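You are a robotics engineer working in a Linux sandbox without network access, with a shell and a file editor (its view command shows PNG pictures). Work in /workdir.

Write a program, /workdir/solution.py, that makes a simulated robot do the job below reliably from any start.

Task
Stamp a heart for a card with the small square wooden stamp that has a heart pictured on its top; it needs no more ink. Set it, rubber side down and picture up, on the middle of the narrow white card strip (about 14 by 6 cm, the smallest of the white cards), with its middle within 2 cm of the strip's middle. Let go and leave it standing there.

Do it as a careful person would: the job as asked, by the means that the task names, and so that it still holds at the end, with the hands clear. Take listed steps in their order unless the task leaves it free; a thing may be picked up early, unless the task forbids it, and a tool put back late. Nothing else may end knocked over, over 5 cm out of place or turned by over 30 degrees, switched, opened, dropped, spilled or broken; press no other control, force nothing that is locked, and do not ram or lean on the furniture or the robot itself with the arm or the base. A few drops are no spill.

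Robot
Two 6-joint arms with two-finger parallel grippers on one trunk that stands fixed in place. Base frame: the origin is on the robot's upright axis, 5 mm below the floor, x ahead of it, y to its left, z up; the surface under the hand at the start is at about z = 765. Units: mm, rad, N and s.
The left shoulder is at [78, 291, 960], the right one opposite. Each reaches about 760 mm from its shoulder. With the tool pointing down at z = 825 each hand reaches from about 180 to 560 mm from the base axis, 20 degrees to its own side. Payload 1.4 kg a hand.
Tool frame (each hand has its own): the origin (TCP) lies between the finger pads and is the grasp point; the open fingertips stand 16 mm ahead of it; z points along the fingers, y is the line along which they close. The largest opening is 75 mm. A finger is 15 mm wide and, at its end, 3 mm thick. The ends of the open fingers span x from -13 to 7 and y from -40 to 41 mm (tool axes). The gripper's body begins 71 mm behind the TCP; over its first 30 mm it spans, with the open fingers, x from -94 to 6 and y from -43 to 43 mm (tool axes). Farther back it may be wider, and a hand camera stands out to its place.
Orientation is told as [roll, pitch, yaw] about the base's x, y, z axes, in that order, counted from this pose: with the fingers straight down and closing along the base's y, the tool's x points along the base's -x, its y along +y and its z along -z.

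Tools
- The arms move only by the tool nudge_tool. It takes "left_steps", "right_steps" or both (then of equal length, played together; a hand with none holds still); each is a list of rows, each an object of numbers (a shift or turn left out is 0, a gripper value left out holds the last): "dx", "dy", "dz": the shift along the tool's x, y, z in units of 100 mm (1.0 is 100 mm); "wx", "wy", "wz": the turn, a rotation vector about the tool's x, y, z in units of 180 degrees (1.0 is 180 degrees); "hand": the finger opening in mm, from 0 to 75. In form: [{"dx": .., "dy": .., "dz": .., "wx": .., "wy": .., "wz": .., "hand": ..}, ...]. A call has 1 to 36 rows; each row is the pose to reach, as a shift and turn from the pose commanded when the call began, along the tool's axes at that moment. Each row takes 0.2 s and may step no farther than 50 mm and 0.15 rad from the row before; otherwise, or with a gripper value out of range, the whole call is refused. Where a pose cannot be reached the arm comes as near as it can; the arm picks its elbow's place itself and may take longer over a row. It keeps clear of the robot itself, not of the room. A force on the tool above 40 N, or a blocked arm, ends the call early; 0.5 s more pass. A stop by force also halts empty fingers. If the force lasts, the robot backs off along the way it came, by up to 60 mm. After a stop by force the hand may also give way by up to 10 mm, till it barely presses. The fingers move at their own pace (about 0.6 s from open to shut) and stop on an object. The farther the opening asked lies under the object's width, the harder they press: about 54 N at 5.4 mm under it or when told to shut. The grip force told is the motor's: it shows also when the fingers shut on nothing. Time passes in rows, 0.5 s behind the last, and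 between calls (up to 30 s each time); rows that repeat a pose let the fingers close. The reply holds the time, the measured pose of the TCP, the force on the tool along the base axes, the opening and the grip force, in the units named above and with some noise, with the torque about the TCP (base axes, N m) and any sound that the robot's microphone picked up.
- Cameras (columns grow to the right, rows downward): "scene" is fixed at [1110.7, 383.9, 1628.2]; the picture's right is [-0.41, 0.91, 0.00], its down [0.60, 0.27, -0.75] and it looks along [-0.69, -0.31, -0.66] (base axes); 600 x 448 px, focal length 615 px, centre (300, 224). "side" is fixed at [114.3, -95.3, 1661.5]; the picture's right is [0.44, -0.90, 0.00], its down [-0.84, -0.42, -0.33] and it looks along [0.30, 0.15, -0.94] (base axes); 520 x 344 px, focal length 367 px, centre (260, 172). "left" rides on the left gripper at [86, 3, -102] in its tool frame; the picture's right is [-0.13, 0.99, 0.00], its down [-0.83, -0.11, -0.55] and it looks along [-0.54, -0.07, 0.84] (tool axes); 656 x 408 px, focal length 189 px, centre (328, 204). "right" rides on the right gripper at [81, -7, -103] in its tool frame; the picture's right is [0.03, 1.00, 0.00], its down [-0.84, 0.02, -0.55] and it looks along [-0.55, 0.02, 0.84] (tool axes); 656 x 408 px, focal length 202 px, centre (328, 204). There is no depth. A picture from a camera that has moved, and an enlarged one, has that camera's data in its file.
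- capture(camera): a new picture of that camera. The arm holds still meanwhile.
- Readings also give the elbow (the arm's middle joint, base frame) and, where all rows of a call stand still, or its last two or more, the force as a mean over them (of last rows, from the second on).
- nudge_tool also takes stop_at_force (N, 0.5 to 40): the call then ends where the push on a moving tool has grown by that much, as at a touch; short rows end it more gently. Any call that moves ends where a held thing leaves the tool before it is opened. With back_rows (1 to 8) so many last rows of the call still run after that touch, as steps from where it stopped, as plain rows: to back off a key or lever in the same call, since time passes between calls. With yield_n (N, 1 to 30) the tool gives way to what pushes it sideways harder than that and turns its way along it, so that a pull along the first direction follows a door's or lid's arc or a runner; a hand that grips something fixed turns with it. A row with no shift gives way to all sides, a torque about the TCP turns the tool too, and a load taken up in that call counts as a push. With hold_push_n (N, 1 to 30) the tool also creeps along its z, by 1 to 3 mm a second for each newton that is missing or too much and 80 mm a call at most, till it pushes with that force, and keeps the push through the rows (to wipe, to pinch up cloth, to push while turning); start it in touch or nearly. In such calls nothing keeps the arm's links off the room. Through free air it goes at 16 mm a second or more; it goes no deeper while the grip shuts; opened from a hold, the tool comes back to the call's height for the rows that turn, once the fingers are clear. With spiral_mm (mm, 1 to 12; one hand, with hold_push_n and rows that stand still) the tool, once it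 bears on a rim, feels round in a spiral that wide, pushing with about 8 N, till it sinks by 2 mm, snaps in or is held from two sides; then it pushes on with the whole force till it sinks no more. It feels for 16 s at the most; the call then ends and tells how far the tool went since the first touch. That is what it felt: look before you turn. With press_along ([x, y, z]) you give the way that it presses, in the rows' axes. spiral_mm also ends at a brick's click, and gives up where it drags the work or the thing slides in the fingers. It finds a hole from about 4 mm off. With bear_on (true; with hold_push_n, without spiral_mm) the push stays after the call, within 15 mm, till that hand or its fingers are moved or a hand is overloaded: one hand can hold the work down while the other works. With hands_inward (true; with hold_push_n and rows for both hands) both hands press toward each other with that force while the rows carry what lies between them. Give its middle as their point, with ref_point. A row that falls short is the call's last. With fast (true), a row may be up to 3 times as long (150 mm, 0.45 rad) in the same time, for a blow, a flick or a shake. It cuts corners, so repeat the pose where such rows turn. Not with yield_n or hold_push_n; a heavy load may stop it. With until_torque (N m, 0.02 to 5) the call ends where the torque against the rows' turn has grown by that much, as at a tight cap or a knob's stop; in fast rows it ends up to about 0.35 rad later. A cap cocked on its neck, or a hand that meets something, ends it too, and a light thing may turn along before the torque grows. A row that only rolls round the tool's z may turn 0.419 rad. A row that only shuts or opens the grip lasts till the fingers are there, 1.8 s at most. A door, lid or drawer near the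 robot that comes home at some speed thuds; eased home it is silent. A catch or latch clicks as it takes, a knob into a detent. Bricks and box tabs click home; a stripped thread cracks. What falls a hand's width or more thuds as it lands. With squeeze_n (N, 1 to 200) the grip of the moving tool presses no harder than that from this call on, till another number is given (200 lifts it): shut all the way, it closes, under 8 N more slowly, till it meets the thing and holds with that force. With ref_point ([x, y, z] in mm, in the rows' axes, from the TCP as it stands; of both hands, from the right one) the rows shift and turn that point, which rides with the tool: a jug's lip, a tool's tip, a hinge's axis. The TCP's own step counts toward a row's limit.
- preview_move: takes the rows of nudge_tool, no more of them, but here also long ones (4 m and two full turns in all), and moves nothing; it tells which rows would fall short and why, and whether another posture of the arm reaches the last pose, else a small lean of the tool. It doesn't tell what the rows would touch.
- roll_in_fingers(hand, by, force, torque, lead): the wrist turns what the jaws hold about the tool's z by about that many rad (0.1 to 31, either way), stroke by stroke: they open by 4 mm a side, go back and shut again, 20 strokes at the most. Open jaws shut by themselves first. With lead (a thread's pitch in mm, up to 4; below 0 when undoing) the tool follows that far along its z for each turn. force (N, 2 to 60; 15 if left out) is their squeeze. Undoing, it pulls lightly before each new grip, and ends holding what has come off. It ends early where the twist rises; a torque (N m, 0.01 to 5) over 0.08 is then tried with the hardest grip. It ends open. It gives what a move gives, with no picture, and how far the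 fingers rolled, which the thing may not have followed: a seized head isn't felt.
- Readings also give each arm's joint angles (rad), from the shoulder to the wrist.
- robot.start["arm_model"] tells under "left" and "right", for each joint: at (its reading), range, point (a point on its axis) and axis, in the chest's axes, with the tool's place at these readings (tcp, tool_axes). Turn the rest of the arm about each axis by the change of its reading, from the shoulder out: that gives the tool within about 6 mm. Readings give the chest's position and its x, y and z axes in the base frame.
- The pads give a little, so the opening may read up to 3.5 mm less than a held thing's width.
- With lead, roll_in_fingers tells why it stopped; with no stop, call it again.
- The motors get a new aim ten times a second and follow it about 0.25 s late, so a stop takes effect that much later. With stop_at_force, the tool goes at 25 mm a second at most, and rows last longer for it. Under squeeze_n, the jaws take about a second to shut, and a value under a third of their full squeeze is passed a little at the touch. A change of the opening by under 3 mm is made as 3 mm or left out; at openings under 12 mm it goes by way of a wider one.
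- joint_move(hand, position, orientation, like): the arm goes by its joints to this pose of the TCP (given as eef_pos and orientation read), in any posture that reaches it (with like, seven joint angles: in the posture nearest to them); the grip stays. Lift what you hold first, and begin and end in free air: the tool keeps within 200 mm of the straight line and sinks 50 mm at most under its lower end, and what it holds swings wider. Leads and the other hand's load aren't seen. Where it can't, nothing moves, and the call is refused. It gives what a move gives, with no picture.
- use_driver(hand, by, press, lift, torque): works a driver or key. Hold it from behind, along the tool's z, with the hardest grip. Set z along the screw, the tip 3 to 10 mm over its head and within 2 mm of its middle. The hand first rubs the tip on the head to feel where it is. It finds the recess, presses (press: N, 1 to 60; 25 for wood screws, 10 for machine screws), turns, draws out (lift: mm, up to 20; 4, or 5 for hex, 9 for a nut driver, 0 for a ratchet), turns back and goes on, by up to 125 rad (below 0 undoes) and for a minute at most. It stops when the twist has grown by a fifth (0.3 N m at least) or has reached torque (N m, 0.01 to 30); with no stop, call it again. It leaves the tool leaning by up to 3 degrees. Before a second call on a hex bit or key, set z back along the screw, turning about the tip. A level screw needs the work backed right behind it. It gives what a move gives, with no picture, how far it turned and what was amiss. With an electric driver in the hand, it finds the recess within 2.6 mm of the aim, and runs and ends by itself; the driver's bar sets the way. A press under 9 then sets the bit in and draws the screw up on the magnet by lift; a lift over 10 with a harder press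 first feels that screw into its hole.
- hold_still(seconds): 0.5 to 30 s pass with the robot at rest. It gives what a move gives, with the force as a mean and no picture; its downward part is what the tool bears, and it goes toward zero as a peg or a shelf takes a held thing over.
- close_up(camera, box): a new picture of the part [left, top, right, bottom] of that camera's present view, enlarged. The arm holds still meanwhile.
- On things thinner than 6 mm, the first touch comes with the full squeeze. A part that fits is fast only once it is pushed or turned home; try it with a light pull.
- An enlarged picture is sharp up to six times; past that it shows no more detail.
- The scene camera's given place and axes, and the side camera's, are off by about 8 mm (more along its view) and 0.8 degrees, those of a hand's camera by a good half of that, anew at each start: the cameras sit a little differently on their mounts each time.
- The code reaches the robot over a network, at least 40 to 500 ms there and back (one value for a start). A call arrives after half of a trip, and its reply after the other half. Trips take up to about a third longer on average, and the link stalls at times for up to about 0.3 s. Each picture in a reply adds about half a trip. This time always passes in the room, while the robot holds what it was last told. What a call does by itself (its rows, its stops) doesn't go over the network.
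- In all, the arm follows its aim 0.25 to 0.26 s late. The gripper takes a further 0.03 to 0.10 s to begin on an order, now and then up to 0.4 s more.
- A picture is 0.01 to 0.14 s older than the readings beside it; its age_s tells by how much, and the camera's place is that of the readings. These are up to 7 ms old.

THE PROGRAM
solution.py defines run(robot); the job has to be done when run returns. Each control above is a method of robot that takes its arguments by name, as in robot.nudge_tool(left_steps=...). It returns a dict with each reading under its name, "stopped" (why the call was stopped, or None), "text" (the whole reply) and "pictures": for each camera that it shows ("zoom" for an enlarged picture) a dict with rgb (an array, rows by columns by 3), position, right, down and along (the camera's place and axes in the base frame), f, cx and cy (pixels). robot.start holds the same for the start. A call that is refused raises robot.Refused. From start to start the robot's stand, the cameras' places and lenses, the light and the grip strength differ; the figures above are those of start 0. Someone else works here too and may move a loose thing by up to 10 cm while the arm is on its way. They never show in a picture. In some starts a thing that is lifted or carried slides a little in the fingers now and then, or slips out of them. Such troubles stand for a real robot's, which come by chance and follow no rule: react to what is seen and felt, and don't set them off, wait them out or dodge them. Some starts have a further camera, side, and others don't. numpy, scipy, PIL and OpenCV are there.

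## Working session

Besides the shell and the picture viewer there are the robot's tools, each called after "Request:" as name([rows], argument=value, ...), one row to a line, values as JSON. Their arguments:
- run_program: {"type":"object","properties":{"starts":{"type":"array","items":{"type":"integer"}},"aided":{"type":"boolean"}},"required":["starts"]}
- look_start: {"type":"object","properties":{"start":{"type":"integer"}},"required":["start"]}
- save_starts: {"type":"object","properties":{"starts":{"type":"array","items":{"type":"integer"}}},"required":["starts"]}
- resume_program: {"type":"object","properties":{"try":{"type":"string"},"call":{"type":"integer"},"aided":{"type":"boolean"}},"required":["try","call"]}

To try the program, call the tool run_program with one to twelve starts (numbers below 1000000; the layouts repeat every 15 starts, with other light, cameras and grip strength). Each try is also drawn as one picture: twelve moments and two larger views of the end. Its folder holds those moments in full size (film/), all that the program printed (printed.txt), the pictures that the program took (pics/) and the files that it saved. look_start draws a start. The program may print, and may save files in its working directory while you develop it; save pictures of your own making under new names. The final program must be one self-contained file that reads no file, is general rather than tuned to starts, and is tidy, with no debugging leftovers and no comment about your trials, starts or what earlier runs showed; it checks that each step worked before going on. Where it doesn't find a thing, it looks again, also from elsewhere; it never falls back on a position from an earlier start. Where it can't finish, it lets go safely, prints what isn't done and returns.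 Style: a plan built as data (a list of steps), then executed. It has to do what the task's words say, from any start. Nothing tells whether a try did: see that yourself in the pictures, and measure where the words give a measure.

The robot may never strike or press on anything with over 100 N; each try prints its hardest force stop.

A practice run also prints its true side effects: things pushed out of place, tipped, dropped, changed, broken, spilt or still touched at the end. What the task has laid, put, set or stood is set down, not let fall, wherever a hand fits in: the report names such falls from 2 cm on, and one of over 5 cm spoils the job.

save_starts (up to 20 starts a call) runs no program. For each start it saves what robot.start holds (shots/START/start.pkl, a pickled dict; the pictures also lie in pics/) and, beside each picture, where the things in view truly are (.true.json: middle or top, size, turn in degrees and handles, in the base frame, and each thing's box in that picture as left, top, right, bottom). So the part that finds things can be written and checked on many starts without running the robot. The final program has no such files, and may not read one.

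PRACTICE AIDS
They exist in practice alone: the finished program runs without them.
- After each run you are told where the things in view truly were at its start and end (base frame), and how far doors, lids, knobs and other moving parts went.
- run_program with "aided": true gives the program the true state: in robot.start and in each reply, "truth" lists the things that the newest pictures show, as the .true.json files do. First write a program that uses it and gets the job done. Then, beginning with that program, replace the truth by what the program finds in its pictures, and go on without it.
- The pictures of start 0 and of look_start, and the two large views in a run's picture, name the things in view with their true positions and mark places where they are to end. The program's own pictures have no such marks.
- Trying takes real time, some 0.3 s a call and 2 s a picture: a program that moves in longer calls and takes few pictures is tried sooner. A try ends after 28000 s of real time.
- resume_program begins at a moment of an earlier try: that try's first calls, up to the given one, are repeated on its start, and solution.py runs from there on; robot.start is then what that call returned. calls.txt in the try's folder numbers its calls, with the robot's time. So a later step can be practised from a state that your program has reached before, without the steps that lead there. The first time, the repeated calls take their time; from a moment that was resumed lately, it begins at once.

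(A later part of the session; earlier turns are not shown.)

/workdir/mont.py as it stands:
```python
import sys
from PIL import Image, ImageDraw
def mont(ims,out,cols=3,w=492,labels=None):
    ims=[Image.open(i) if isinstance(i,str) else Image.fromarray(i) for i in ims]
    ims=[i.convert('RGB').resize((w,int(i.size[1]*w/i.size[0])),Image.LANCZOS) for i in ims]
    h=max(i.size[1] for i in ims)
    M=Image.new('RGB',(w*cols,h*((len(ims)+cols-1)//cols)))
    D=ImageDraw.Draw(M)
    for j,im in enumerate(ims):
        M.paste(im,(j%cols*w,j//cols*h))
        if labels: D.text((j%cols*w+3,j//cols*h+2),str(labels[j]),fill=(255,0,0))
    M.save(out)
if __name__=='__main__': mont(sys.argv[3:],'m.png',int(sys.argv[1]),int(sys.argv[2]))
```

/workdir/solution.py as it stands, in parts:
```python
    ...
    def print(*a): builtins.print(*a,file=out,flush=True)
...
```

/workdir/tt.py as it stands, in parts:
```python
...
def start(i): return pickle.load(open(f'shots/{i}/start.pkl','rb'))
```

View /workdir/m.png

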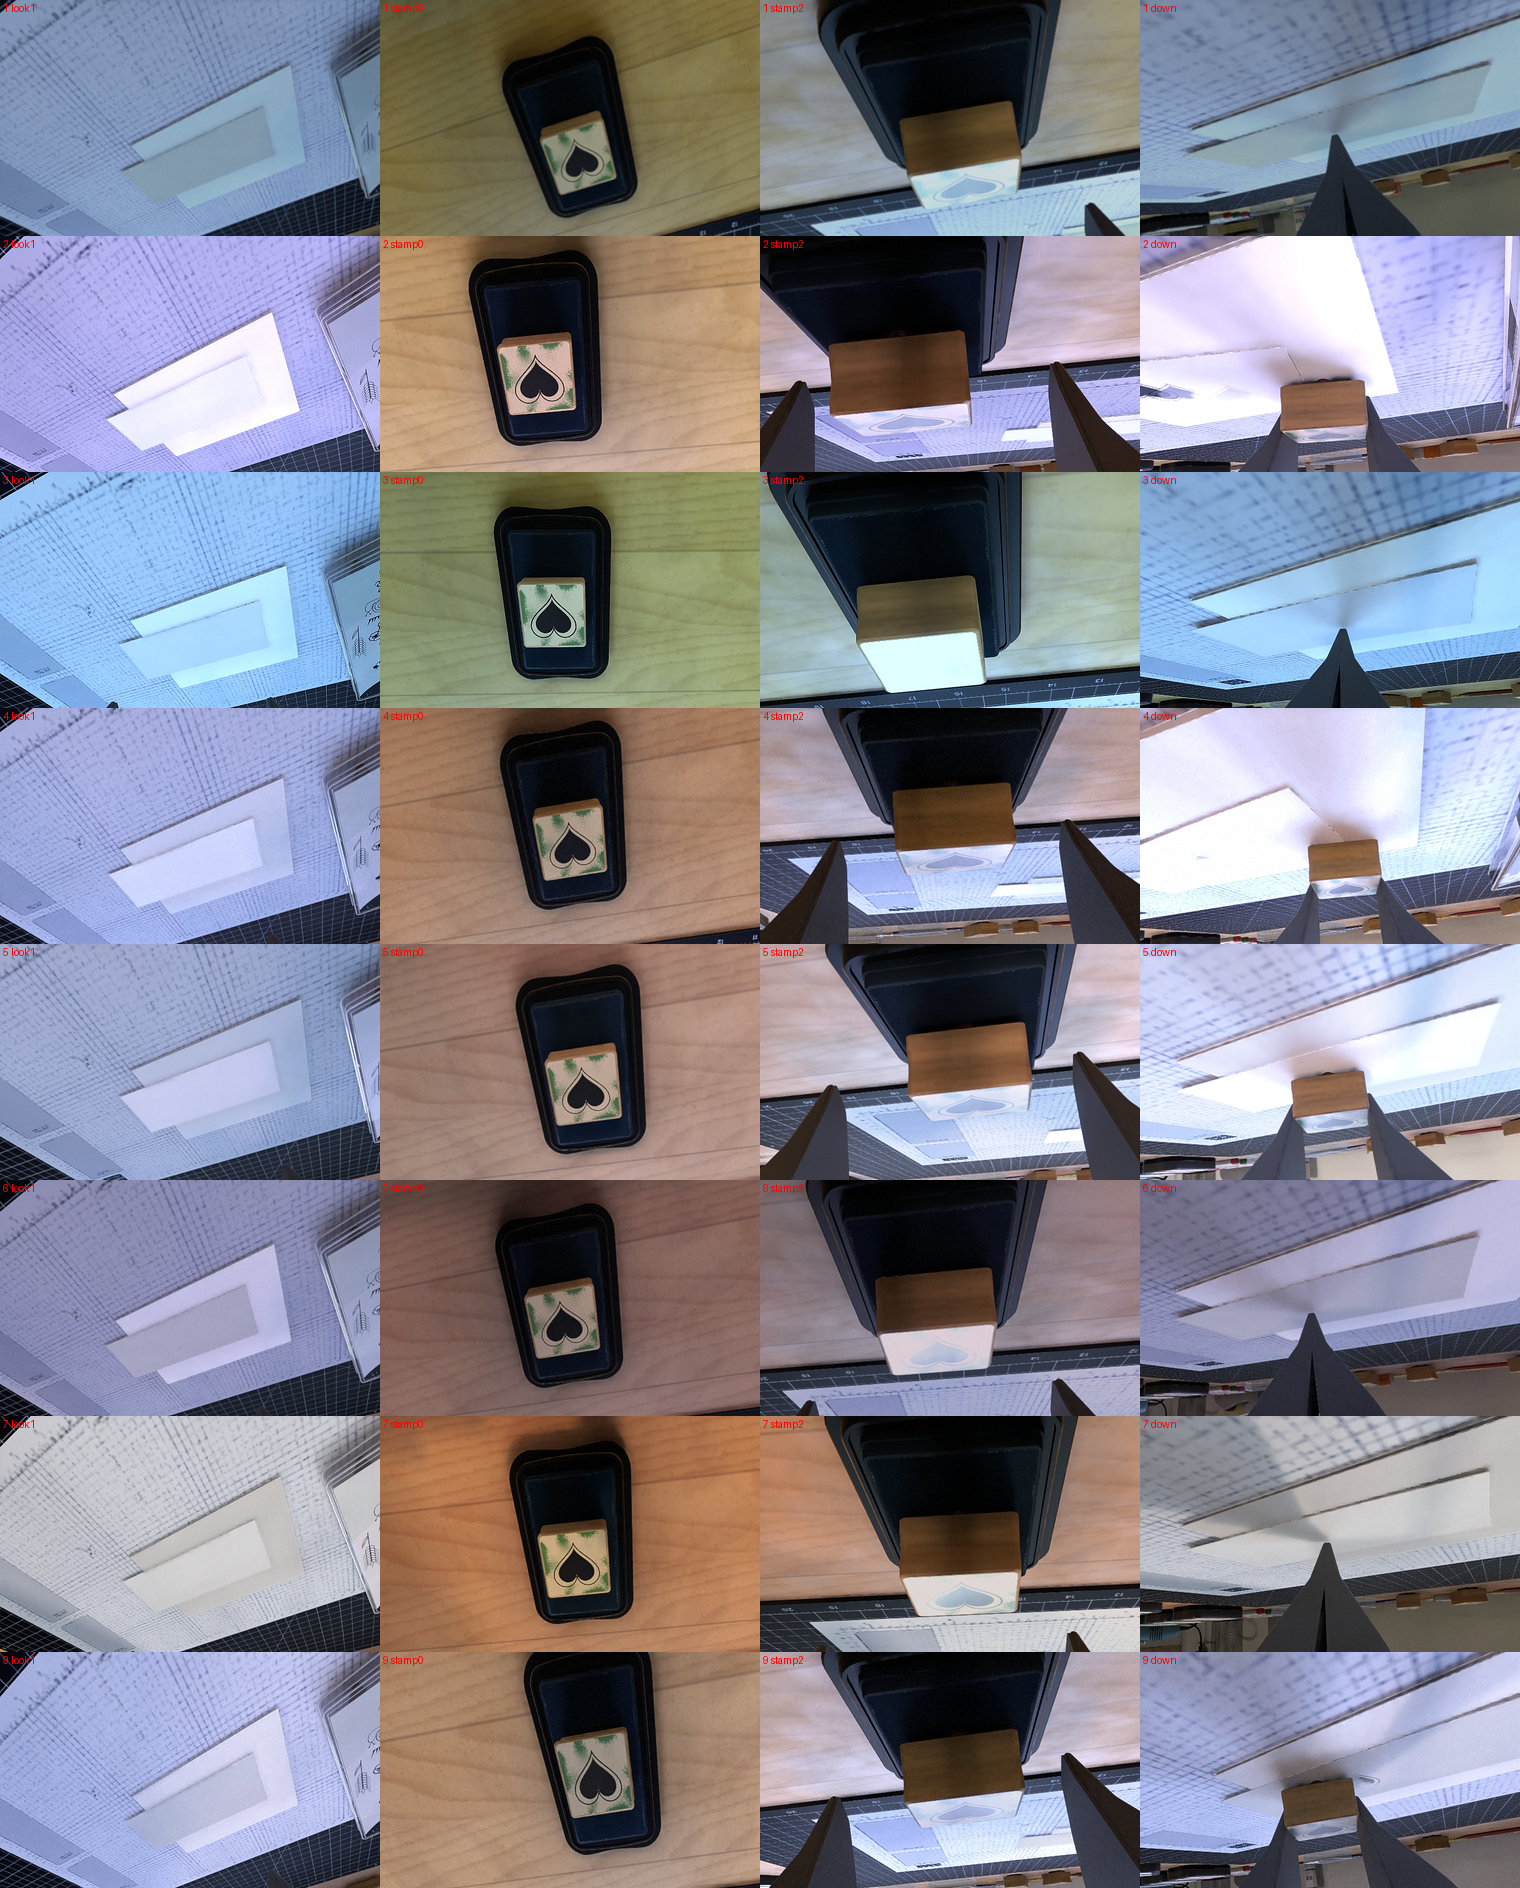

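```bash
cd /workdir; for i in 1 3 6 7; do grep -o "row 1: [^;]*" runs/003_start$i/out.txt | sort | uniq -c; done; python3 -c "
import pickle,numpy as np
for i in [2,4,5,9]:
    L=pickle.load(open(f'runs/003_start{i}/log.pkl','rb'))
    print(i)
    for t,r in L[-12:]:
        tr=r.get('truth'); tr=tr['things'] if isinstance(tr,dict) else tr
        T={x['name']:x for x in tr or []}
        print(t,r.get('t'),r.get('left_eef_pos'),r.get('left_wrist_force'),[T.get(k,{}).get('centre') for k in ('wooden heart stamp','white card strip','grid paper')],T.get('wooden heart stamp',{}).get('foot_top_z'))
"
```

```text
      1 row 1: the arm would meet the robot's body
      2 row 1: the arm would meet the robot's body
      1 row 1: the arm would meet the robot's body
      1 row 1: the arm would meet the robot's body
2
over None None None [[569.0, 62.0, 835.0], [600.0, 50.0, 772.0], [584.0, 52.0, 771.0]] [824.0, 847.0]
move 22.0 [601.2, 49.0, 812.7] [-8.3, 4.5, 0.3] [[598.0, 51.0, 800.0], [600.0, 50.0, 772.0], [584.0, 52.0, 771.0]] [789.0, 812.0]
move 23.0 [602.9, 48.3, 808.7] [-0.2, -0.8, 1.3] [[600.0, 50.0, 796.0], [600.0, 50.0, 772.0], [584.0, 52.0, 771.0]] [785.0, 808.0]
move 23.9 [600.4, 50.9, 796.0] [-6.3, 1.5, 1.6] [[597.0, 53.0, 784.0], [601.0, 48.0, 772.0], [584.0, 52.0, 771.0]] [772.0, 795.0]
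move 24.7 [601.7, 50.4, 795.6] [-4.8, 1.9, 3.7] [[599.0, 52.0, 783.0], [600.0, 45.0, 772.0], [583.0, 51.0, 771.0]] [772.0, 795.0]
move 25.5 [605.1, 49.9, 795.0] [-8.9, 5.7, 4.7] [[604.0, 54.0, 783.0], [593.0, 33.0, 772.0], [579.0, 42.0, 771.0]] [772.0, 795.0]
move 26.6 [609.8, 49.9, 794.3] [-3.4, 3.5, 6.0] [[610.0, 55.0, 783.0], [566.0, -7.0, 773.0], [555.0, 5.0, 771.0]] [771.0, 795.0]
down None None None [[610.0, 55.0, 783.0], [564.0, -9.0, 773.0], [553.0, 3.0, 771.0]] [771.0, 795.0]
move 27.9 [610.6, 50.6, 792.8] [-3.8, 2.4, 5.7] [[606.0, 41.0, 783.0], [539.0, -30.0, 772.0], [536.0, -18.0, 770.0]] [771.0, 795.0]
move 29.0 [585.7, 54.8, 793.7] [-1.6, 1.8, -1.3] [[582.0, 45.0, 783.0], [508.0, -20.0, 774.0], [515.0, -9.0, 776.0]] [772.0, 795.0]
move 30.6 [516.2, 86.8, 920.8] [3.8, -1.6, -0.8] [[583.0, 45.0, 783.0], [509.0, -20.0, 774.0], [515.0, -9.0, 776.0]] [772.0, 795.0]
end None None None [[583.0, 45.0, 783.0], [509.0, -20.0, 774.0], [515.0, -9.0, 776.0]] [772.0, 795.0]
4
over None None None [[579.0, 136.0, 815.0], [608.0, 132.0, 760.0], [591.0, 134.0, 758.0]] [802.0, 828.0]
move 26.4 [608.4, 130.5, 800.8] [-8.0, 2.2, -0.4] [[608.0, 129.0, 781.0], [608.0, 132.0, 760.0], [591.0, 134.0, 758.0]] [768.0, 793.0]
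move 27.5 [609.7, 132.0, 793.6] [-4.3, 2.9, 1.2] [[609.0, 130.0, 774.0], [608.0, 132.0, 760.0], [591.0, 134.0, 758.0]] [761.0, 786.0]
move 28.5 [612.2, 130.8, 790.8] [4.3, -0.7, 1.7] [[612.0, 129.0, 771.0], [609.0, 132.0, 760.0], [593.0, 133.0, 758.0]] [758.0, 783.0]
move 29.6 [616.4, 134.0, 789.7] [0.0, 0.4, 3.0] [[617.0, 133.0, 771.0], [607.0, 126.0, 760.0], [590.0, 128.0, 758.0]] [757.0, 784.0]
move 30.9 [618.5, 134.3, 788.7] [-8.0, 2.8, 5.9] [[620.0, 135.0, 770.0], [588.0, 110.0, 761.0], [579.0, 107.0, 758.0]] [757.0, 784.0]
move 32.2 [619.0, 133.5, 786.9] [-0.7, 2.3, 8.6] [[620.0, 135.0, 770.0], [592.0, 70.0, 760.0], [560.0, 84.0, 758.0]] [757.0, 782.0]
down None None None [[620.0, 135.0, 770.0], [593.0, 69.0, 760.0], [559.0, 84.0, 758.0]] [757.0, 782.0]
move 34.2 [611.3, 131.5, 773.2] [-2.6, 3.2, 7.4] [[623.0, 127.0, 770.0], [589.0, 52.0, 760.0], [550.0, 74.0, 758.0]] [757.0, 783.0]
move 35.7 [584.4, 134.2, 776.2] [-0.8, 0.3, -2.5] [[607.0, 127.0, 770.0], [561.0, 53.0, 760.0], [531.0, 81.0, 763.0]] [757.0, 783.0]
move 37.5 [520.5, 155.7, 909.0] [4.9, -1.4, -0.8] [[607.0, 127.0, 770.0], [561.0, 53.0, 760.0], [531.0, 81.0, 763.0]] [757.0, 783.0]
end None None None [[607.0, 127.0, 770.0], [561.0, 53.0, 760.0], [531.0, 81.0, 763.0]] [757.0, 783.0]
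5
over None None None [[620.0, 130.0, 828.0], [640.0, 129.0, 758.0], [624.0, 132.0, 756.0]] [815.0, 841.0]
move 25.6 [638.1, 127.6, 798.6] [-6.4, 1.7, -0.2] [[643.0, 124.0, 790.0], [640.0, 129.0, 758.0], [624.0, 132.0, 756.0]] [777.0, 802.0]
move 26.7 [640.5, 128.9, 790.3] [-2.4, 0.1, 1.3] [[646.0, 125.0, 781.0], [640.0, 129.0, 758.0], [624.0, 132.0, 756.0]] [769.0, 794.0]
move 27.6 [641.4, 129.1, 784.7] [-11.9, 4.0, 2.2] [[647.0, 125.0, 776.0], [640.0, 129.0, 758.0], [624.0, 132.0, 756.0]] [764.0, 789.0]
move 28.5 [640.9, 129.2, 778.5] [-3.6, 0.6, 0.9] [[646.0, 126.0, 770.0], [640.0, 129.0, 758.0], [624.0, 132.0, 756.0]] [757.0, 782.0]
move 29.4 [642.6, 129.2, 778.1] [0.0, 0.6, 3.3] [[648.0, 125.0, 770.0], [642.0, 129.0, 758.0], [625.0, 131.0, 756.0]] [757.0, 782.0]
move 30.4 [645.1, 126.8, 776.6] [-8.1, 3.6, 5.3] [[652.0, 124.0, 769.0], [645.0, 128.0, 758.0], [628.0, 130.0, 756.0]] [756.0, 782.0]
down None None None [[652.0, 124.0, 769.0], [645.0, 128.0, 758.0], [628.0, 130.0, 756.0]] [757.0, 782.0]
move 32.3 [642.5, 128.3, 768.3] [-2.5, 0.3, 1.9] [[650.0, 124.0, 770.0], [644.0, 128.0, 758.0], [627.0, 131.0, 756.0]] [758.0, 781.0]
move 33.9 [630.4, 131.6, 791.2] [-7.3, 2.4, -1.8] [[645.0, 126.0, 770.0], [640.0, 129.0, 758.0], [624.0, 132.0, 756.0]] [758.0, 781.0]
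move 35.6 [553.1, 154.6, 912.0] [-6.1, 1.2, -2.1] [[645.0, 126.0, 770.0], [640.0, 129.0, 758.0], [624.0, 132.0, 756.0]] [758.0, 781.0]
end None None None [[645.0, 126.0, 770.0], [640.0, 129.0, 758.0], [624.0, 132.0, 756.0]] [758.0, 781.0]
9
over None None None [[592.0, 8.0, 828.0], [617.0, 4.0, 755.0], [601.0, 8.0, 753.0]] [815.0, 841.0]
move 23.0 [617.1, 3.6, 796.0] [-6.5, 3.3, 0.4] [[618.0, 0.0, 789.0], [617.0, 4.0, 755.0], [601.0, 8.0, 753.0]] [776.0, 801.0]
move 24.0 [618.5, 2.7, 789.2] [-6.1, 2.4, 2.5] [[619.0, -1.0, 782.0], [617.0, 4.0, 755.0], [601.0, 8.0, 753.0]] [770.0, 795.0]
move 24.9 [616.6, 4.6, 778.9] [-0.7, 0.3, 0.5] [[617.0, 1.0, 772.0], [617.0, 4.0, 755.0], [601.0, 8.0, 753.0]] [759.0, 784.0]
move 25.7 [617.2, 4.6, 775.3] [1.3, -1.0, 1.4] [[618.0, 1.0, 768.0], [617.0, 4.0, 755.0], [601.0, 8.0, 753.0]] [756.0, 781.0]
move 26.5 [618.0, 2.8, 773.0] [-10.3, 5.4, 3.3] [[619.0, -1.0, 767.0], [620.0, 7.0, 755.0], [603.0, 10.0, 753.0]] [754.0, 779.0]
move 27.3 [621.2, -0.1, 772.2] [-12.1, 5.6, 3.7] [[622.0, -4.0, 766.0], [627.0, 15.0, 755.0], [609.0, 14.0, 753.0]] [753.0, 779.0]
down None None None [[622.0, -4.0, 766.0], [628.0, 17.0, 755.0], [609.0, 16.0, 753.0]] [754.0, 779.0]
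move 28.5 [620.6, 0.0, 771.7] [-4.4, 0.5, 2.7] [[626.0, -6.0, 767.0], [627.0, 19.0, 755.0], [609.0, 17.0, 753.0]] [755.0, 778.0]
move 29.9 [608.1, 9.9, 782.7] [10.7, -5.2, -3.0] [[624.0, -5.0, 767.0], [625.0, 20.0, 755.0], [608.0, 17.0, 753.0]] [755.0, 778.0]
move 31.5 [539.8, 46.8, 908.3] [-6.4, 3.8, -3.8] [[624.0, -5.0, 767.0], [625.0, 20.0, 755.0], [608.0, 17.0, 753.0]] [755.0, 778.0]
end None None None [[624.0, -5.0, 767.0], [625.0, 20.0, 755.0], [608.0, 17.0, 753.0]] [755.0, 778.0]
```

```bash
cd /workdir; cat > v1.py <<'E'
import numpy as np, cv2, pickle
from scipy.spatial.transform import Rotation as Rot
from scipy.optimize import least_squares
np.set_printoptions(precision=1,suppress=True,linewidth=160)
def axes(c): return np.array([c['right'],c['down'],c['along']]).T
def rays(c,uv):
    uv=np.asarray(uv,float)
    d=np.concatenate([(uv-[c['cx'],c['cy']])/c['f'],np.ones(uv.shape[:-1]+(1,))],-1)@axes(c).T
    return d/np.linalg.norm(d,axis=-1,keepdims=True)
def level(c):
    g=cv2.cvtColor(c['rgb'],cv2.COLOR_RGB2GRAY)
    g=cv2.createCLAHE(3,(4,4)).apply(g)
    s=cv2.createLineSegmentDetector().detect(g)[0].reshape(-1,2,2)
    L=np.linalg.norm(s[:,0]-s[:,1],axis=1); r=rays(c,s)
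    k=(L>14)&(r[:,:,2].max(1)<-.08); s,L,r=s[k],L[k],r[k]
    n=np.cross(r[:,0],r[:,1]); n/=np.linalg.norm(n,axis=1,keepdims=True); m=r.mean(1)
    def res(Rs):
        d=Rs[...,:2]
        e=np.einsum('nk,...kj->...nj',n,d)/np.sqrt(np.maximum(1-np.einsum('nk,...kj->...nj',m,d)**2,1e-3))
        return np.abs(e).min(-1)
    G=np.radians(np.array([(y,a,b) for y in np.arange(-45,45,1.5) for a in np.arange(-9,9.1,1.5) for b in np.arange(-9,9.1,1.5)]))
    Rs=Rot.from_euler('zxy',G).as_matrix()
    sc=(np.exp(-(res(Rs)/.03)**2)*np.minimum(L,120)).sum(1)
    x=G[sc.argmax()]
    sig=np.hypot(.3/L,.003)
    o=least_squares(lambda x:res(Rot.from_euler('zxy',x).as_matrix())/sig,x,loss='cauchy',x_scale=.01)
    return np.degrees(o.x),len(L),(o.fun<2).sum(),np.degrees(np.sqrt(np.diag(np.linalg.inv(o.jac.T@o.jac+np.eye(3)*10))))
if __name__=='__main__':
  for i in [1,2,3,4,5,6,7,9]:
    L=pickle.load(open(f'runs/003_start{i}/log.pkl','rb'))
    print(i)
    for t,r in L:
        if t in('start','survey','look1','stamp1','over','down'):
            c=r['pictures'].get('zoom') or r['pictures']['left']
            tr=r.get('truth'); tr=tr['things'] if isinstance(tr,dict) else tr
            if t=='start':
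                T={x['name']:x for x in tr}; g=np.array(T['grid paper']['own_corners']);d=g[2]-g[1];yaw=np.degrees(np.arctan2(d[1],d[0]))
            x,n,k,sd=level(c)
            print('  ',t.ljust(7),x-[yaw,0,0],n,k,sd)
E
python3 v1.py
```

```text
1
   start   [-0.  -0.   1.4] 408 103 [0.1 0.2 0.2]
   survey  [-0.2  0.2  1.4] 366 140 [0.1 0.2 0.1]
   look1   [-0.3 -0.2  1.5] 320 208 [0.1 0.1 0.2]
   stamp1  [-0.2  0.3  0.9] 195 92 [0.1 0.1 0.3]
   over    [-0.2  0.1  1.2] 345 214 [0.1 0.1 0.1]
   down    [-0.4  0.1  1.2] 350 176 [0.1 0.1 0.1]
2
   start   [ 0.8 -0.6 -0.3] 707 241 [0.1 0.1 0.1]
   survey  [ 0.2 -0.9 -0.9] 557 166 [0.1 0.1 0.1]
   look1   [-0.1 -1.1 -0.8] 428 329 [0.1 0.1 0.2]
   stamp1  [-0.1 -1.9 -0.1] 180 107 [0.  0.1 0.2]
   over    [-0.3 -1.1 -0.6] 327 188 [0.1 0.1 0.2]
   down    [ 2.4  2.8 -3. ] 344 130 [0.1 0.1 0.2]
3
   start   [ 4.4  0.9 -0.1] 752 209 [0.1 0.2 0.1]
   survey  [ 2.3 -0.6 -1.8] 560 159 [0.1 0.1 0.1]
   look1   [ 2.2 -1.2 -1.1] 374 296 [0.1 0.1 0.2]
   stamp1  [ 2.1 -3.2 -1.1] 307 129 [0.1 0.1 0.2]
   over    [ 2.1 -1.7 -0.9] 379 226 [0.1 0.1 0.2]
   down    [ 3.2 -1.7 -0. ] 378 188 [0.1 0.1 0.1]
4
   start   [1.4 1.  3.4] 543 149 [0.2 0.2 0.2]
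   survey  [-1.3 -0.2  1.8] 417 132 [0.1 0.1 0.2]
   look1   [-1.9 -0.6  1.3] 319 236 [0.1 0.1 0.2]
   stamp1  [-1.6  0.4  2.1] 188 113 [0.1 0.1 0.2]
   over    [-1.9  0.   1.3] 315 206 [0.1 0.1 0.2]
   down    [-5.9  0.8  1.5] 311 125 [0.3 0.1 0.2]
5
   start   [0.5 2.9 2.5] 516 159 [0.1 0.1 0.2]
   survey  [0.8 3.1 2. ] 522 126 [0.1 0.1 0.1]
   look1   [1.2 2.3 2.5] 387 306 [0.1 0.1 0.2]
   stamp1  [1.2 2.9 0.1] 287 132 [0.  0.1 0.2]
   over    [1.3 1.6 2.9] 399 262 [0.1 0.1 0.2]
   down    [2.4 2.  3. ] 365 154 [0.1 0.1 0.1]
6
   start   [0.1 0.3 2. ] 516 153 [0.1 0.1 0.2]
   survey  [-0.4  0.2  1.3] 405 154 [0.1 0.1 0.2]
   look1   [-0.4 -0.2  1.2] 358 263 [0.1 0.2 0.2]
   stamp1  [-0.3  0.4  0.6] 197 102 [0.1 0.1 0.2]
   over    [-0.6 -0.3  1.3] 341 225 [0.1 0.1 0.2]
   down    [-0.4 -0.2  1.1] 264 153 [0.1 0.1 0.1]
7
   start   [1.  1.7 2.5] 426 145 [0.1 0.1 0.1]
   survey  [1.4 1.3 2.2] 479 155 [0.1 0.1 0.1]
   look1   [1.3 1.  2.2] 381 289 [0.1 0.2 0.2]
   stamp1  [1.1 1.  0.9] 244 113 [0.  0.1 0.2]
   over    [1.1 0.6 2.4] 377 258 [0.1 0.1 0.2]
   down    [1.3 0.9 2.2] 389 187 [0.1 0.1 0.1]
9
   start   [-2.3  2.1  1.2] 431 121 [0.1 0.1 0.2]
   survey  [-2.3  2.3  1.6] 399 129 [0.1 0.1 0.1]
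   look1   [-1.9  2.5  1.4] 329 236 [0.1 0.1 0.2]
   stamp1  [-1.7  3.4 -0.2] 198 97 [0.1 0.1 0.3]
   over    [-1.5  2.6  1.1] 324 218 [0.1 0.1 0.2]
   down    [-0.4  2.9  2. ] 323 147 [0.2 0.1 0.2]
```

```bash
cd /workdir; cat > g1.py <<'E'
from v1 import *
from mont import mont
def proj(c,P):
    d=(np.asarray(P,float)-c['position'])@axes(c)
    return d[...,:2]/d[...,2:]*c['f']+[c['cx'],c['cy']]
ims=[]
for i in [2,3,4,5,6,7,9]:
    L=dict(pickle.load(open(f'runs/003_start{i}/log.pkl','rb')))
    r=L['stamp0'];c=r['pictures']['zoom'];t=r['T']['wooden heart stamp']
    y=np.radians(t['yaw']); a=np.arange(-300,301)/10
    U,V=np.meshgrid(a,-a)
    P=np.stack([t['centre'][0]+U*np.cos(y)-V*np.sin(y),t['centre'][1]+U*np.sin(y)+V*np.cos(y),0*U+t['foot_top_z'][1]],-1)
    uv=proj(c,P).astype('f4'); im=cv2.remap(c['rgb'],uv,None,cv2.INTER_CUBIC)
    ims.append(im)
    if i==5: hs=L['held']['pictures']['zoom']['rgb']; s1=L['stamp1']['pictures']['zoom']['rgb']
    g=cv2.GaussianBlur(im[...,1],(0,0),2); th,b=cv2.threshold(g,0,1,cv2.THRESH_OTSU+cv2.THRESH_BINARY_INV)
    b2=cv2.morphologyEx(b,cv2.MORPH_OPEN,np.ones((5,5)))
    n,lab,st,ce=cv2.connectedComponentsWithStats(b2)
    k=[j for j in range(1,n) if 9000<st[j,4]<30000]; 
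    n2,lab2,st2,_=cv2.connectedComponentsWithStats(1-b)
    print(i,st[k],ce[k],[s[:4] for s in st2 if 300<s[2]<420 and 300<s[3]<450])
    if i==3:
        m=lab==k[0]; x0=ce[k[0]][0]
        for row in range(st[k[0],1],st[k[0],1]+st[k[0],3],8):
            xs=np.abs(np.nonzero(m[row])[0]-x0); print('   ',row,xs.min().round(),xs.max().round())
mont([ims[1],hs,s1],'m.png',3,500)
E
python3 g1.py
```

```text
2 [[  356   239   205   178 23203]] [[457.9 309.4]] [array([268, 153, 333, 358], dtype=int32)]
3 [[  300   216   186   163 19159]] [[392.6 281.7]] [array([219, 137, 348, 350], dtype=int32)]
    216 41.0 51.0
    224 20.0 70.0
    232 0.0 80.0
    240 0.0 86.0
    248 0.0 90.0
    256 0.0 93.0
    264 0.0 93.0
    272 0.0 93.0
    280 0.0 91.0
    288 0.0 88.0
    296 0.0 83.0
    304 0.0 76.0
    312 0.0 69.0
    320 0.0 60.0
    328 0.0 51.0
    336 0.0 41.0
    344 0.0 31.0
    352 0.0 23.0
    360 0.0 15.0
    368 0.0 9.0
    376 0.0 4.0
4 [[  191   249   188   160 19255]] [[284.2 313.3]] [array([104, 167, 359, 335], dtype=int32)]
5 [[  134   205   193   165 20352]] [[230.  270.9]] [array([ 49, 121, 361, 372], dtype=int32)]
6 [[  242   239   185   157 18657]] [[333.5 301.6]] [array([159, 158, 348, 343], dtype=int32)]
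7 [[  181   207   190   162 19680]] [[275.7 271.5]] [array([ 98, 128, 355, 331], dtype=int32)]
9 [[   70   242   191   167 20358]] [[164.1 309.7]] [array([  0, 157, 344, 345], dtype=int32)]
```

View /workdir/m.png

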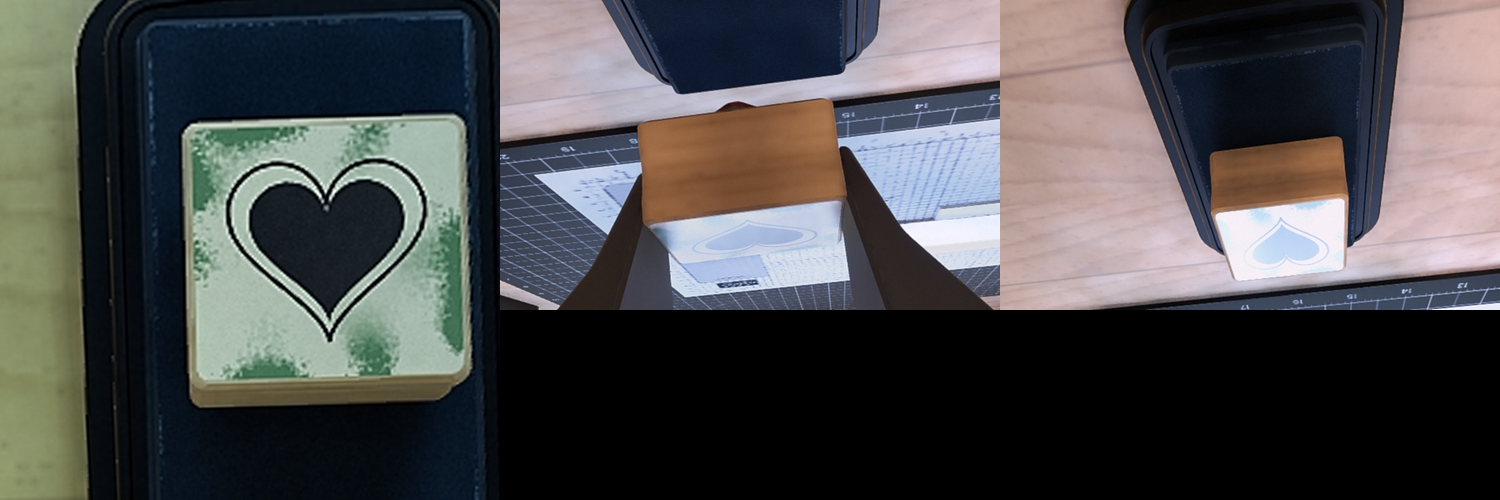

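```bash
cd /workdir; cat > part_vision.py <<'E'
"""Set the wooden heart stamp on the middle of the narrow white card strip.

The arm's readings are a few degrees off, so every picture is levelled by the straight lines in
it, and the last stretch of each approach is steered by the hand's own camera. Units: mm, rad, N.
"""
from collections import namedtuple
from itertools import product

import cv2
import numpy as np
from scipy import ndimage
from scipy.optimize import least_squares, minimize
from scipy.spatial.transform import Rotation

# The things.
STAMP = np.array([35.0, 33.0, 23.0])    # overall size of the stamp
RUBBER = 3.5                            # the part of its height that lies under the wooden block
ROUNDING = 2.0                          # radius of the block's upright edges
STRIP = (140.0, 57.0)
FOLDED_CARD = (140.0, 108.0)            # the larger card, which has to be told from the strip

UP = np.array([0.0, 0.0, 1.0])

Found = namedtuple("Found", "centre axes score")


# ---------------------------------------------------------------- geometry

def turn(vector):
    return Rotation.from_rotvec(vector).as_matrix()


def heading(vector):
    return float(np.arctan2(vector[1], vector[0]))


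def ahead(yaw):
    return np.array([np.cos(yaw), np.sin(yaw), 0.0])


def unit(vectors):
    return vectors / np.maximum(np.linalg.norm(vectors, axis=-1, keepdims=True), 1e-9)


def apart(a, b):
    """Distance of two points as seen from above."""
    return float(np.hypot(a[0] - b[0], a[1] - b[1]))


def wrap(angle, period=2 * np.pi):
    return (angle + period / 2) % period - period / 2


def sample(image, pixels):
    return cv2.remap(image, np.float32(pixels), None, cv2.INTER_LINEAR, borderMode=cv2.BORDER_REPLICATE)


def blur(image, across, down=0):
    return cv2.GaussianBlur(image, (0, 0), sigmaX=across, sigmaY=down)


class View:
    """A picture with the place, axes (right, down, along) and lens of its camera."""

    def __init__(self, picture):
        self.rgb = np.ascontiguousarray(picture["rgb"], np.uint8)
        self.origin = np.array(picture["position"], float)
        self.axes = np.array([picture[name] for name in ("right", "down", "along")], float).T
        self.f = picture["f"]
        self.middle = np.array([picture["cx"], picture["cy"]], float)
        self.size = np.array(self.rgb.shape[1::-1])

    def shift(self, rotation, source, target):
        """Turn the camera about the point source, then carry that point to target."""
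        self.origin = target + rotation @ (self.origin - source)
        self.axes = rotation @ self.axes
        return self

    def project(self, points):
        local = (np.asarray(points) - self.origin) @ self.axes
        return self.middle + self.f * local[..., :2] / np.maximum(local[..., 2:], 1e-3)

    def shows(self, pixels):
        return ((pixels >= 0) & (pixels <= self.size - 1)).all(-1)

    def rays(self, pixels):
        flat = (np.asarray(pixels) - self.middle) / self.f
        return unit(np.concatenate([flat, np.ones_like(flat[..., :1])], -1) @ self.axes.T)

    def tones(self):
        """Log brightness and two log colour differences: an edge is as strong in shade as in light."""
        red, green, blue = cv2.split(np.log(np.float32(self.rgb) + 20))
        return cv2.merge([(red + green + blue) / 3, red - blue, green - (red + blue) / 2])

    def from_above(self, image, centre, reach, step, yaw=0.0):
        """The level plane through centre as a map: its values, where it is seen, and its points."""
        ticks = np.arange(-round(reach / step), round(reach / step) + 1) * step
        points = centre + ticks[None, :, None] * ahead(yaw) + ticks[:, None, None] * ahead(yaw + np.pi / 2)
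        pixels = self.project(points)
        return sample(image, np.clip(pixels, -1, 9999)), self.shows(pixels), points


# ---------------------------------------------------------------- levelling

def levelling(view):
    """The small rotation that makes the lines on the desk level and square, or None if they are too few."""
    grey = cv2.createCLAHE(3, (4, 4)).apply(cv2.cvtColor(view.rgb, cv2.COLOR_RGB2GRAY))
    lines = cv2.createLineSegmentDetector().detect(grey)[0]
    if lines is None:
        return None
    lines = lines.reshape(-1, 2, 2)
    length = np.linalg.norm(lines[:, 0] - lines[:, 1], axis=1)
    rays = view.rays(lines)
    keep = (length > 14) & (rays[..., 2].max(1) < -0.15)
    if keep.sum() < 40:
        return None
    length, rays = length[keep], rays[keep]
    normals, middles = unit(np.cross(rays[:, 0], rays[:, 1])), unit(rays.mean(1))

    def misses(angles):
        directions = Rotation.from_euler("zxy", angles).as_matrix()[..., :2]
        return np.abs(normals @ directions / np.sqrt(1.001 - (middles @ directions) ** 2)).min(-1)

    leans = np.arange(-9, 9.1, 1.5)
    trials = np.radians(list(product(np.arange(-45, 45, 2), leans, leans)))
    first = trials[np.argmax(np.exp(-(misses(trials) / 0.03) ** 2) @ np.minimum(length, 120))]
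    spread = np.hypot(0.3 / length, 0.003)
    fit = least_squares(lambda angles: misses(angles) / spread, first, loss="cauchy", x_scale=0.01)
    doubt = np.sqrt(np.diag(np.linalg.inv(fit.jac.T @ fit.jac + np.eye(3)))).max()
    if (fit.fun < 2).sum() < 40 or doubt > np.radians(0.4):
        return None
    return Rotation.from_euler("xy", fit.x[1:]).as_matrix().T


# ---------------------------------------------------------------- the strip

def white_places(view, centre, reach):
    """Places that together cover the white paper on the desk, the middle of the largest sheet first."""
    step = 4.0
    tones, seen, points = view.from_above(blur(view.tones(), 1), centre, reach, step)
    if not seen.any():
        return []
    whiteness = tones[..., 0] - tones[..., 1] / 2
    white = seen & (whiteness > np.percentile(whiteness[seen], 97) - 0.2)
    white = ndimage.binary_closing(white, iterations=2)
    places = []
    while len(places) < 4:
        amount = blur(np.float32(white), 70 / step) * (ndimage.distance_transform_edt(white) * step > 18)
        if not amount.any():
            break
        places.append(points[np.unravel_index(amount.argmax(), amount.shape)])
        white &= np.linalg.norm(points - places[-1], axis=-1) > 130
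    return places


class CardMap:
    """Evidence for the borders of a blank white card with a given heading, on a 1 mm grid."""

    def __init__(self, view, tones, centre, reach, yaw):
        tones, seen, self.points = view.from_above(tones, centre, reach, 1.0, yaw)
        self.yaw = yaw
        light = blur(tones[..., 0], 2)
        white = seen & (light > np.percentile(light[seen], 90) - 0.6)
        self.borders, marks = [], []
        for axis in (0, 1):
            smooth = blur(tones, *((4, 0.5) if axis == 0 else (0.5, 4)))
            slope = np.sqrt((np.gradient(smooth, axis=axis) ** 2).sum(-1))
            grain = max(np.percentile(blur(slope, 3)[white], 5), 0.001)
            marks.append(np.clip(slope / grain / 3 - 1, 0, 1))
            beside = ndimage.uniform_filter1d(slope, 7, axis) + np.float32(~white)
            for inward in (1, -1):
                contrast = slope / np.maximum(np.roll(beside, -6 * inward, axis), grain)
                border = np.clip(np.log(np.maximum(contrast / 2, 1)), 0, 1)
                self.borders.append(ndimage.gaussian_filter1d(ndimage.maximum_filter1d(border, 3, axis), 0.8, axis))
        self.marks = cv2.integral(np.float32(np.where(white, np.maximum(*marks), 1)))

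    def forget(self, card, size):
        """Drop the evidence that belongs to the borders of another card."""
        if abs(wrap(self.yaw - heading(card.axes[:, 0]), np.pi / 2)) < 0.2:
            beyond = (np.abs((self.points - card.centre) @ card.axes[:, :2]) - np.divide(size, 2)).max(-1)
            for border in self.borders:
                border[np.abs(beyond) < 4] *= 0.2

    def best(self, size, blank):
        """The rectangle of this size with the most border; marks inside count against it by blank."""
        sums = [np.cumsum(border, axis=1 - k // 2) for k, border in enumerate(self.borders)]
        count = len(self.points)
        options = []
        for quarter in (0, 1):
            wide, high = np.roll(np.round(size).astype(int), quarter)
            top, bottom = slice(0, count - high), slice(high, count)
            left, right = slice(0, count - wide), slice(wide, count)
            score = ((sums[0][top, right] - sums[0][top, left] + sums[1][bottom, right] - sums[1][bottom, left]) / wide
                     + (sums[2][bottom, left] - sums[2][top, left] + sums[3][bottom, right] - sums[3][top, right]) / high) / 4
            rows = self.marks[high - 5:count - 5] - self.marks[6:count - high + 6]
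            inside = rows[:, wide - 5:count - 5] - rows[:, 6:count - wide + 6]
            score = score - blank * inside / ((wide - 11) * (high - 11))
            row, column = np.unravel_index(score.argmax(), score.shape)
            centre = (self.points[row, column] + self.points[row + high, column + wide]) / 2
            options.append(Found(centre, turn(UP * (self.yaw + quarter * np.pi / 2)), float(score[row, column])))
        return max(options, key=lambda option: option.score)


def find_strip(view, near, reach, yaw=None):
    """The strip within reach of near, or None. Its apparent size tells how far below the camera it lies."""
    if not view.shows(view.project(near)):
        return None
    tones = blur(view.tones(), 0.8)
    yaws = np.radians(np.arange(0, 90, 2.0)) if yaw is None else yaw + np.radians(np.arange(-6, 6.1, 1.0))
    maps = [CardMap(view, tones, near, reach, angle) for angle in yaws]

    def search(size, scales, blank):
        def best(among, scales):
            options = [(grid.best(np.multiply(size, scale), blank), scale) for grid in among for scale in scales]
            return max(options, key=lambda option: option[0].score)
        return best(sorted(maps, key=lambda grid: -best([grid], scales[2::5])[0].score)[:3], scales)

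    scales = np.arange(0.82, 1.18, 0.007)
    card, scale = search(FOLDED_CARD, scales, 0.5)
    if card.score > 0.55:
        for grid in maps:
            grid.forget(card, np.multiply(FOLDED_CARD, scale))
        scales = scale * np.linspace(0.995, 1.02, 5)
    strip, scale = search(STRIP, scales, 1.0)
    DBG.append((card.score, strip.score, scale))
    if strip.score < 0.4:
        return None
    return strip._replace(centre=view.origin + (strip.centre - view.origin) / scale)


# ---------------------------------------------------------------- the stamp

def heart_picture(step, yaw=0.0):
    """The middle of the stamp's top as a map, and the round part of it that is compared."""
    fine, half = 8, int(15 / step)
    t = np.linspace(0, 2 * np.pi, 120)
    curve = np.c_[16 * np.sin(t) ** 3, 13 * np.cos(t) - 5 * np.cos(2 * t) - 2 * np.cos(3 * t) - np.cos(4 * t) + 2.6]
    curve = curve @ turn(UP * yaw)[:2, :2].T
    canvas = np.ones(((2 * half + 1) * fine,) * 2, np.float32)
    heart, ring = (np.int32((curve * scale / step + half + 0.5) * fine) for scale in (0.595, 0.765))
    cv2.fillPoly(canvas, [heart], 0)
    cv2.polylines(canvas, [ring], True, 0, max(1, round(0.35 * fine / step)))
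    ticks = np.arange(-half, half + 1)
    disc = np.hypot(*np.meshgrid(ticks, ticks)) <= half + 0.5
    return blur(cv2.resize(canvas, disc.shape, interpolation=cv2.INTER_AREA), 0.8), disc


def heart_likeness(image, step, turns):
    """For each point of a map, the best match with the heart picture and the heading that gives it."""
    yaws = np.arange(turns) * 2 * np.pi / turns
    half = int(15 / step)
    image = cv2.copyMakeBorder(image - image.mean(), *[half] * 4, cv2.BORDER_REPLICATE)
    scores = []
    for yaw in yaws:
        picture, disc = heart_picture(step, yaw)
        kernel = np.float32((picture - picture[disc].mean()) * disc / picture[disc].std() / disc.sum())
        scores.append(cv2.matchTemplate(image, kernel, cv2.TM_CCORR))
    mean, square = (cv2.matchTemplate(power, np.float32(disc / disc.sum()), cv2.TM_CCORR) for power in (image, image ** 2))
    return np.max(scores, 0) / np.sqrt(np.maximum(square - mean ** 2, 0) + 36), yaws[np.argmax(scores, 0)]


def heart_places(view, centre, reach):
    """Places in a wide picture that look like the heart picture, the likeliest first."""
    step = 1.5
    image, seen, points = view.from_above(np.float32(view.rgb[..., 1]), centre, reach, step)
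    score = heart_likeness(image, step, 12)[0] * seen
    peaks = (score == ndimage.maximum_filter(score, 25)) & (score > 0.45)
    return list(points[peaks][np.argsort(-score[peaks])][:4])


def find_heart(view, near):
    """The upright stamp, by the heart on its top, in a close picture of the place near; or None."""
    green = np.float32(view.rgb[..., 1])
    options = []
    for scale in np.arange(0.76, 1.3, 0.06):
        image, seen, points = view.from_above(blur(green, 1), view.origin + scale * (near - view.origin), 70, 1.0)
        score, yaws = heart_likeness(image, 1.0, 24)
        at = np.unravel_index(np.argmax(score * seen), score.shape)
        options.append((score[at] * seen[at], points[at], yaws[at]))
    _, top, yaw = max(options, key=lambda option: option[0])
    picture, disc = heart_picture(0.5)
    ray = unit(top - view.origin)

    def posed(x):
        return top + [x[0], x[1], 0] + 5 * x[2] * ray, yaw + 0.1 * x[3]

    def unlikeness(x):
        centre, angle = posed(x)
        image = blur(view.from_above(green, centre, 15, 0.5, angle)[0], 0.7)[disc]
        return -np.cov(image, picture[disc])[0, 1] / (np.hypot(image.std(), 2) * picture[disc].std())

    fit = minimize(unlikeness, np.zeros(4), method="Nelder-Mead",
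                   options={"initial_simplex": np.r_[np.zeros((1, 4)), np.eye(4)], "xatol": 0.02})
    top, yaw = posed(fit.x)
    DBG.append(-fit.fun)
    return Found(top - UP * STAMP[2] / 2, turn(UP * yaw), -fit.fun) if -fit.fun > 0.85 else None


def block_outline(eye):
    """Points and directions along the edges of the wooden block that show from eye, in its own frame."""
    half = STAMP / 2
    top, foot = half[2] - 0.3, RUBBER - half[2]
    edges = []
    for axis, sign in product((0, 1), (1, -1)):
        out, along = np.eye(3)[axis] * sign, np.eye(3)[1 - axis]
        span = along * (half[1 - axis] - 3)
        edges.append((out * (half[axis] - 0.3) + UP * top, span))
        if eye @ out > half[axis] + 10:
            edges.append((out * half[axis] + UP * foot, span))
    posts = np.array(list(product((1, -1), (1, -1), (0,)))) * (half - ROUNDING)
    if apart(eye, (0, 0)) > 60:
        sideways = unit(np.cross(UP, posts - eye))
        bearing = sideways @ eye
        for post, sign in ((bearing.argmax(), 1), (bearing.argmin(), -1)):
            middle = posts[post] + sign * ROUNDING * sideways[post] + UP * (top + foot) / 2
            edges.append((middle, UP * ((top - foot) / 2 - 1.5)))
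    shares = np.linspace(-1, 1, 12)
    return (np.array([middle + share * span for middle, span in edges for share in shares]),
            unit(np.array([span for _, span in edges for _ in shares])))


def fit_block(view, guess, reach, turns):
    """The stamp by its block's edges, within reach of guess and turned by about one of turns; or None."""
    tones = view.tones()
    rough = blur(tones, 1.5)
    across, down = np.gradient(rough, axis=1), np.gradient(rough, axis=0)
    ray = unit(guess.centre - view.origin)
    per_mm = view.f / ((guess.centre - view.origin) @ view.axes[:, 2])
    if per_mm <= 0:
        return None
    maps = []
    for angle in np.arange(12) * np.pi / 12:
        over = np.linalg.norm(across * np.cos(angle) + down * np.sin(angle), axis=-1)
        along = np.linalg.norm(down * np.cos(angle) - across * np.sin(angle), axis=-1)
        edge = np.clip((over - 2 * along) / 0.05, 0, 1)
        maps.append(blur(ndimage.maximum_filter(edge, int(1.2 * per_mm) | 1), 0.4 * per_mm))
    maps = np.array(maps)
    clutter = np.clip(np.sqrt((across ** 2 + down ** 2).sum(-1)) / 0.04 - 0.5, 0, 1)

    def traced(centre, axes):
        points, directions = block_outline((view.origin - centre) @ axes)
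        pixels = view.project(centre + points @ axes.T)
        tangent = unit(view.project(centre + (points + directions) @ axes.T) - pixels)
        return points, pixels, tangent[:, ::-1] * [-1, 1]

    def scores(centres, axes):
        def cells(points):
            pixels = view.project(centres[:, None] + points @ axes.T)
            return tuple(np.moveaxis(np.clip(np.round(pixels), 0, view.size - 1).astype(int), -1, 0)[::-1])
        points, _, normals = traced(centres.mean(0), axes)
        kinds = np.round(np.arctan2(normals[:, 1], normals[:, 0]) * 12 / np.pi).astype(int) % 12
        eye = (view.origin - centres.mean(0)) @ axes
        axis = int(abs(eye[1]) > abs(eye[0]))
        face = np.array([np.eye(3)[axis] * np.sign(eye[axis]) * STAMP[axis] / 2 + np.eye(3)[1 - axis] * a + UP * b
                         for a in np.linspace(-13, 13, 9) for b in np.linspace(-5, 8.5, 6)])
        return maps[(kinds,) + cells(points)].mean(1) - clutter[cells(face)].mean(1)

    def refined(centre, axes):
        first = axes
        for window in (2.0, 1.5, 1.0, 0.8):
            points, pixels, normals = traced(centre, axes)
            offsets = np.linspace(-window, window, 21) * per_mm
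            probes = pixels[:, None] + offsets[:, None] * normals[:, None]
            slope = np.linalg.norm(sample(across, probes) * normals[:, None, :1]
                                   + sample(down, probes) * normals[:, None, 1:], axis=-1)
            slope *= np.exp(sample(rough[..., 0], probes) - 4.5)
            peak = slope.argmax(1)
            goals = pixels + offsets[peak, None] * normals
            weight = np.clip(slope.max(1) / 0.02, 0, 1) * (peak % 20 != 0)

            def misses(x):
                turned = turn(x[3:] / 20) @ axes
                off = ((view.project(centre + x[:3] + points @ turned.T) - goals) * normals).sum(1)
                return np.r_[weight * off / (0.3 * per_mm), Rotation.from_matrix(turned @ first.T).as_rotvec() / 0.03]

            x = least_squares(misses, np.zeros(6), loss="soft_l1").x
            centre, axes = centre + x[:3], turn(x[3:] / 20) @ axes
        return Found(centre, axes, float(scores(centre[None], axes)[0]))

    side = unit(np.cross(ray, UP))
    ticks = np.arange(-reach, reach + 0.1, 1.5)
    shifts = np.array(list(product(ticks, ticks, np.arange(-18, 19, 6)))) @ [side, np.cross(side, ray), ray]
    starts = []
    for vector in turns:
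        axes = turn(vector) @ guess.axes
        score = scores(guess.centre + shifts, axes)
        starts.append((score.max(), guess.centre + shifts[score.argmax()], axes))
    starts.sort(key=lambda start: -start[0])
    best = max((refined(centre, axes) for _, centre, axes in starts[:3]), key=lambda found: found.score)
    DBG.append(best.score)
    return best if best.score > 0.55 else None


DBG = []
E
cat > t1.py <<'E'
from part_vision import *
import pickle,time,sys
from mont import mont
np.set_printoptions(precision=1,suppress=True,linewidth=170)
ims=[];lab=[]
def drawstrip(v,s):
    im=v.rgb.copy()
    if s:
        P=s.centre+np.array([[1,1,0],[1,-1,0],[-1,-1,0],[-1,1,0]])*[70,28.5,0]@s.axes.T
        for p in v.project(P): cv2.circle(im,tuple(np.int32(p)),4,(255,0,0),-1)
    return im
if __name__=='__main__':
  for i in ['002_start0']+['003_start%d'%k for k in [1,2,3,4,5,6,7,9]]:
    L=pickle.load(open(f'runs/{i}/log.pkl','rb'))
    for t,r in L:
        if 'left_eef_pos' in r: tcp=np.array(r['left_eef_pos'])
        if t=='start': sp=np.array([x for x in (r['truth']['things'] if isinstance(r['truth'],dict) else r['truth']) if x['name']=='white card strip'][0]['centre'])
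        if 'zoom' in r['pictures'] and t.split('_')[0] in('look1','over','look2'):
            v=View(r['pictures']['zoom']); t0=time.time(); R=levelling(v); v.shift(R,tcp,tcp); t1=time.time()
            s=find_strip(v,sp,150 if 'look1' in t else 115,None if 'look1' in t else heading(s.axes[:,0]))
            print(i,t,s and s.centre-sp,s and round(np.degrees(heading(s.axes[:,0]))),np.round(DBG[-1],2).tolist(),round(t1-t0,1),round(time.time()-t1,1))
            ims.append(drawstrip(v,s));lab.append(i+t)
  mont(ims,'m.png',5,320,lab)
E
python3 t1.py
```

```text
002_start0 look1_zoom [ 4.4  0.5 -5.1] 82 [0.83, 0.73, 0.98] 0.3 2.3
002_start0 look2_zoom [ 5.3  1.2 -6.5] 81 [0.8, 0.68, 0.94] 0.2 0.5
002_start0 over_zoom [ 4.4  0.6 -5.8] 82 [0.83, 0.68, 0.93] 0.2 0.5
003_start1 look1 [15.2 -0.8 -6.6] 94 [0.8, 0.97, 0.97] 0.1 2.4
003_start1 over [16.8 -0.8 -4.7] 94 [0.78, 0.94, 0.95] 0.2 0.5
003_start2 look1 [-7.9 -3.4 11.8] 88 [0.82, 0.96, 1.06] 0.2 2.2
003_start2 over [-9.6 -2.9 10.3] 88 [0.75, 0.82, 1.11] 0.1 0.4
003_start3 look1 [ 9.4 -1.9 -3.8] 86 [0.79, 0.95, 0.98] 0.2 2.2
003_start3 over [ 6.  -4.3  0.9] 87 [0.79, 0.91, 1.01] 0.2 0.5
003_start4 look1 [ 7.1 -0.8 -6.8] 90 [0.8, 0.97, 0.97] 0.2 2.6
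003_start4 over [ 9.4  0.1 -5.6] 90 [0.58, 0.86, 0.95] 0.2 0.5
003_start5 look1 [ 2.   1.8 -2.1] 90 [0.79, 0.96, 0.99] 0.2 2.3
003_start5 over [ 0.7  1.  -4.9] 89 [0.72, 0.81, 0.95] 0.2 0.6
003_start6 look1 [ 2.8 -3.7 -5.8] 92 [0.81, 0.97, 0.97] 0.2 2.0
003_start6 over [ 7.  -4.8 -7.8] 92 [0.8, 0.96, 0.93] 0.2 0.5
003_start7 look1 [ 6.6 -0.8 -6.7] 90 [0.81, 0.96, 0.97] 0.2 2.3
003_start7 over [ 5.1 -1.  -5.6] 90 [0.78, 0.93, 0.95] 0.2 0.5
003_start9 look1 [ 6.3 -2.4 -6.6] 80 [0.83, 0.95, 0.97] 0.2 2.1
003_start9 over [ 6.8 -0.8 -7. ] 81 [0.76, 0.95, 0.94] 0.2 0.6
```

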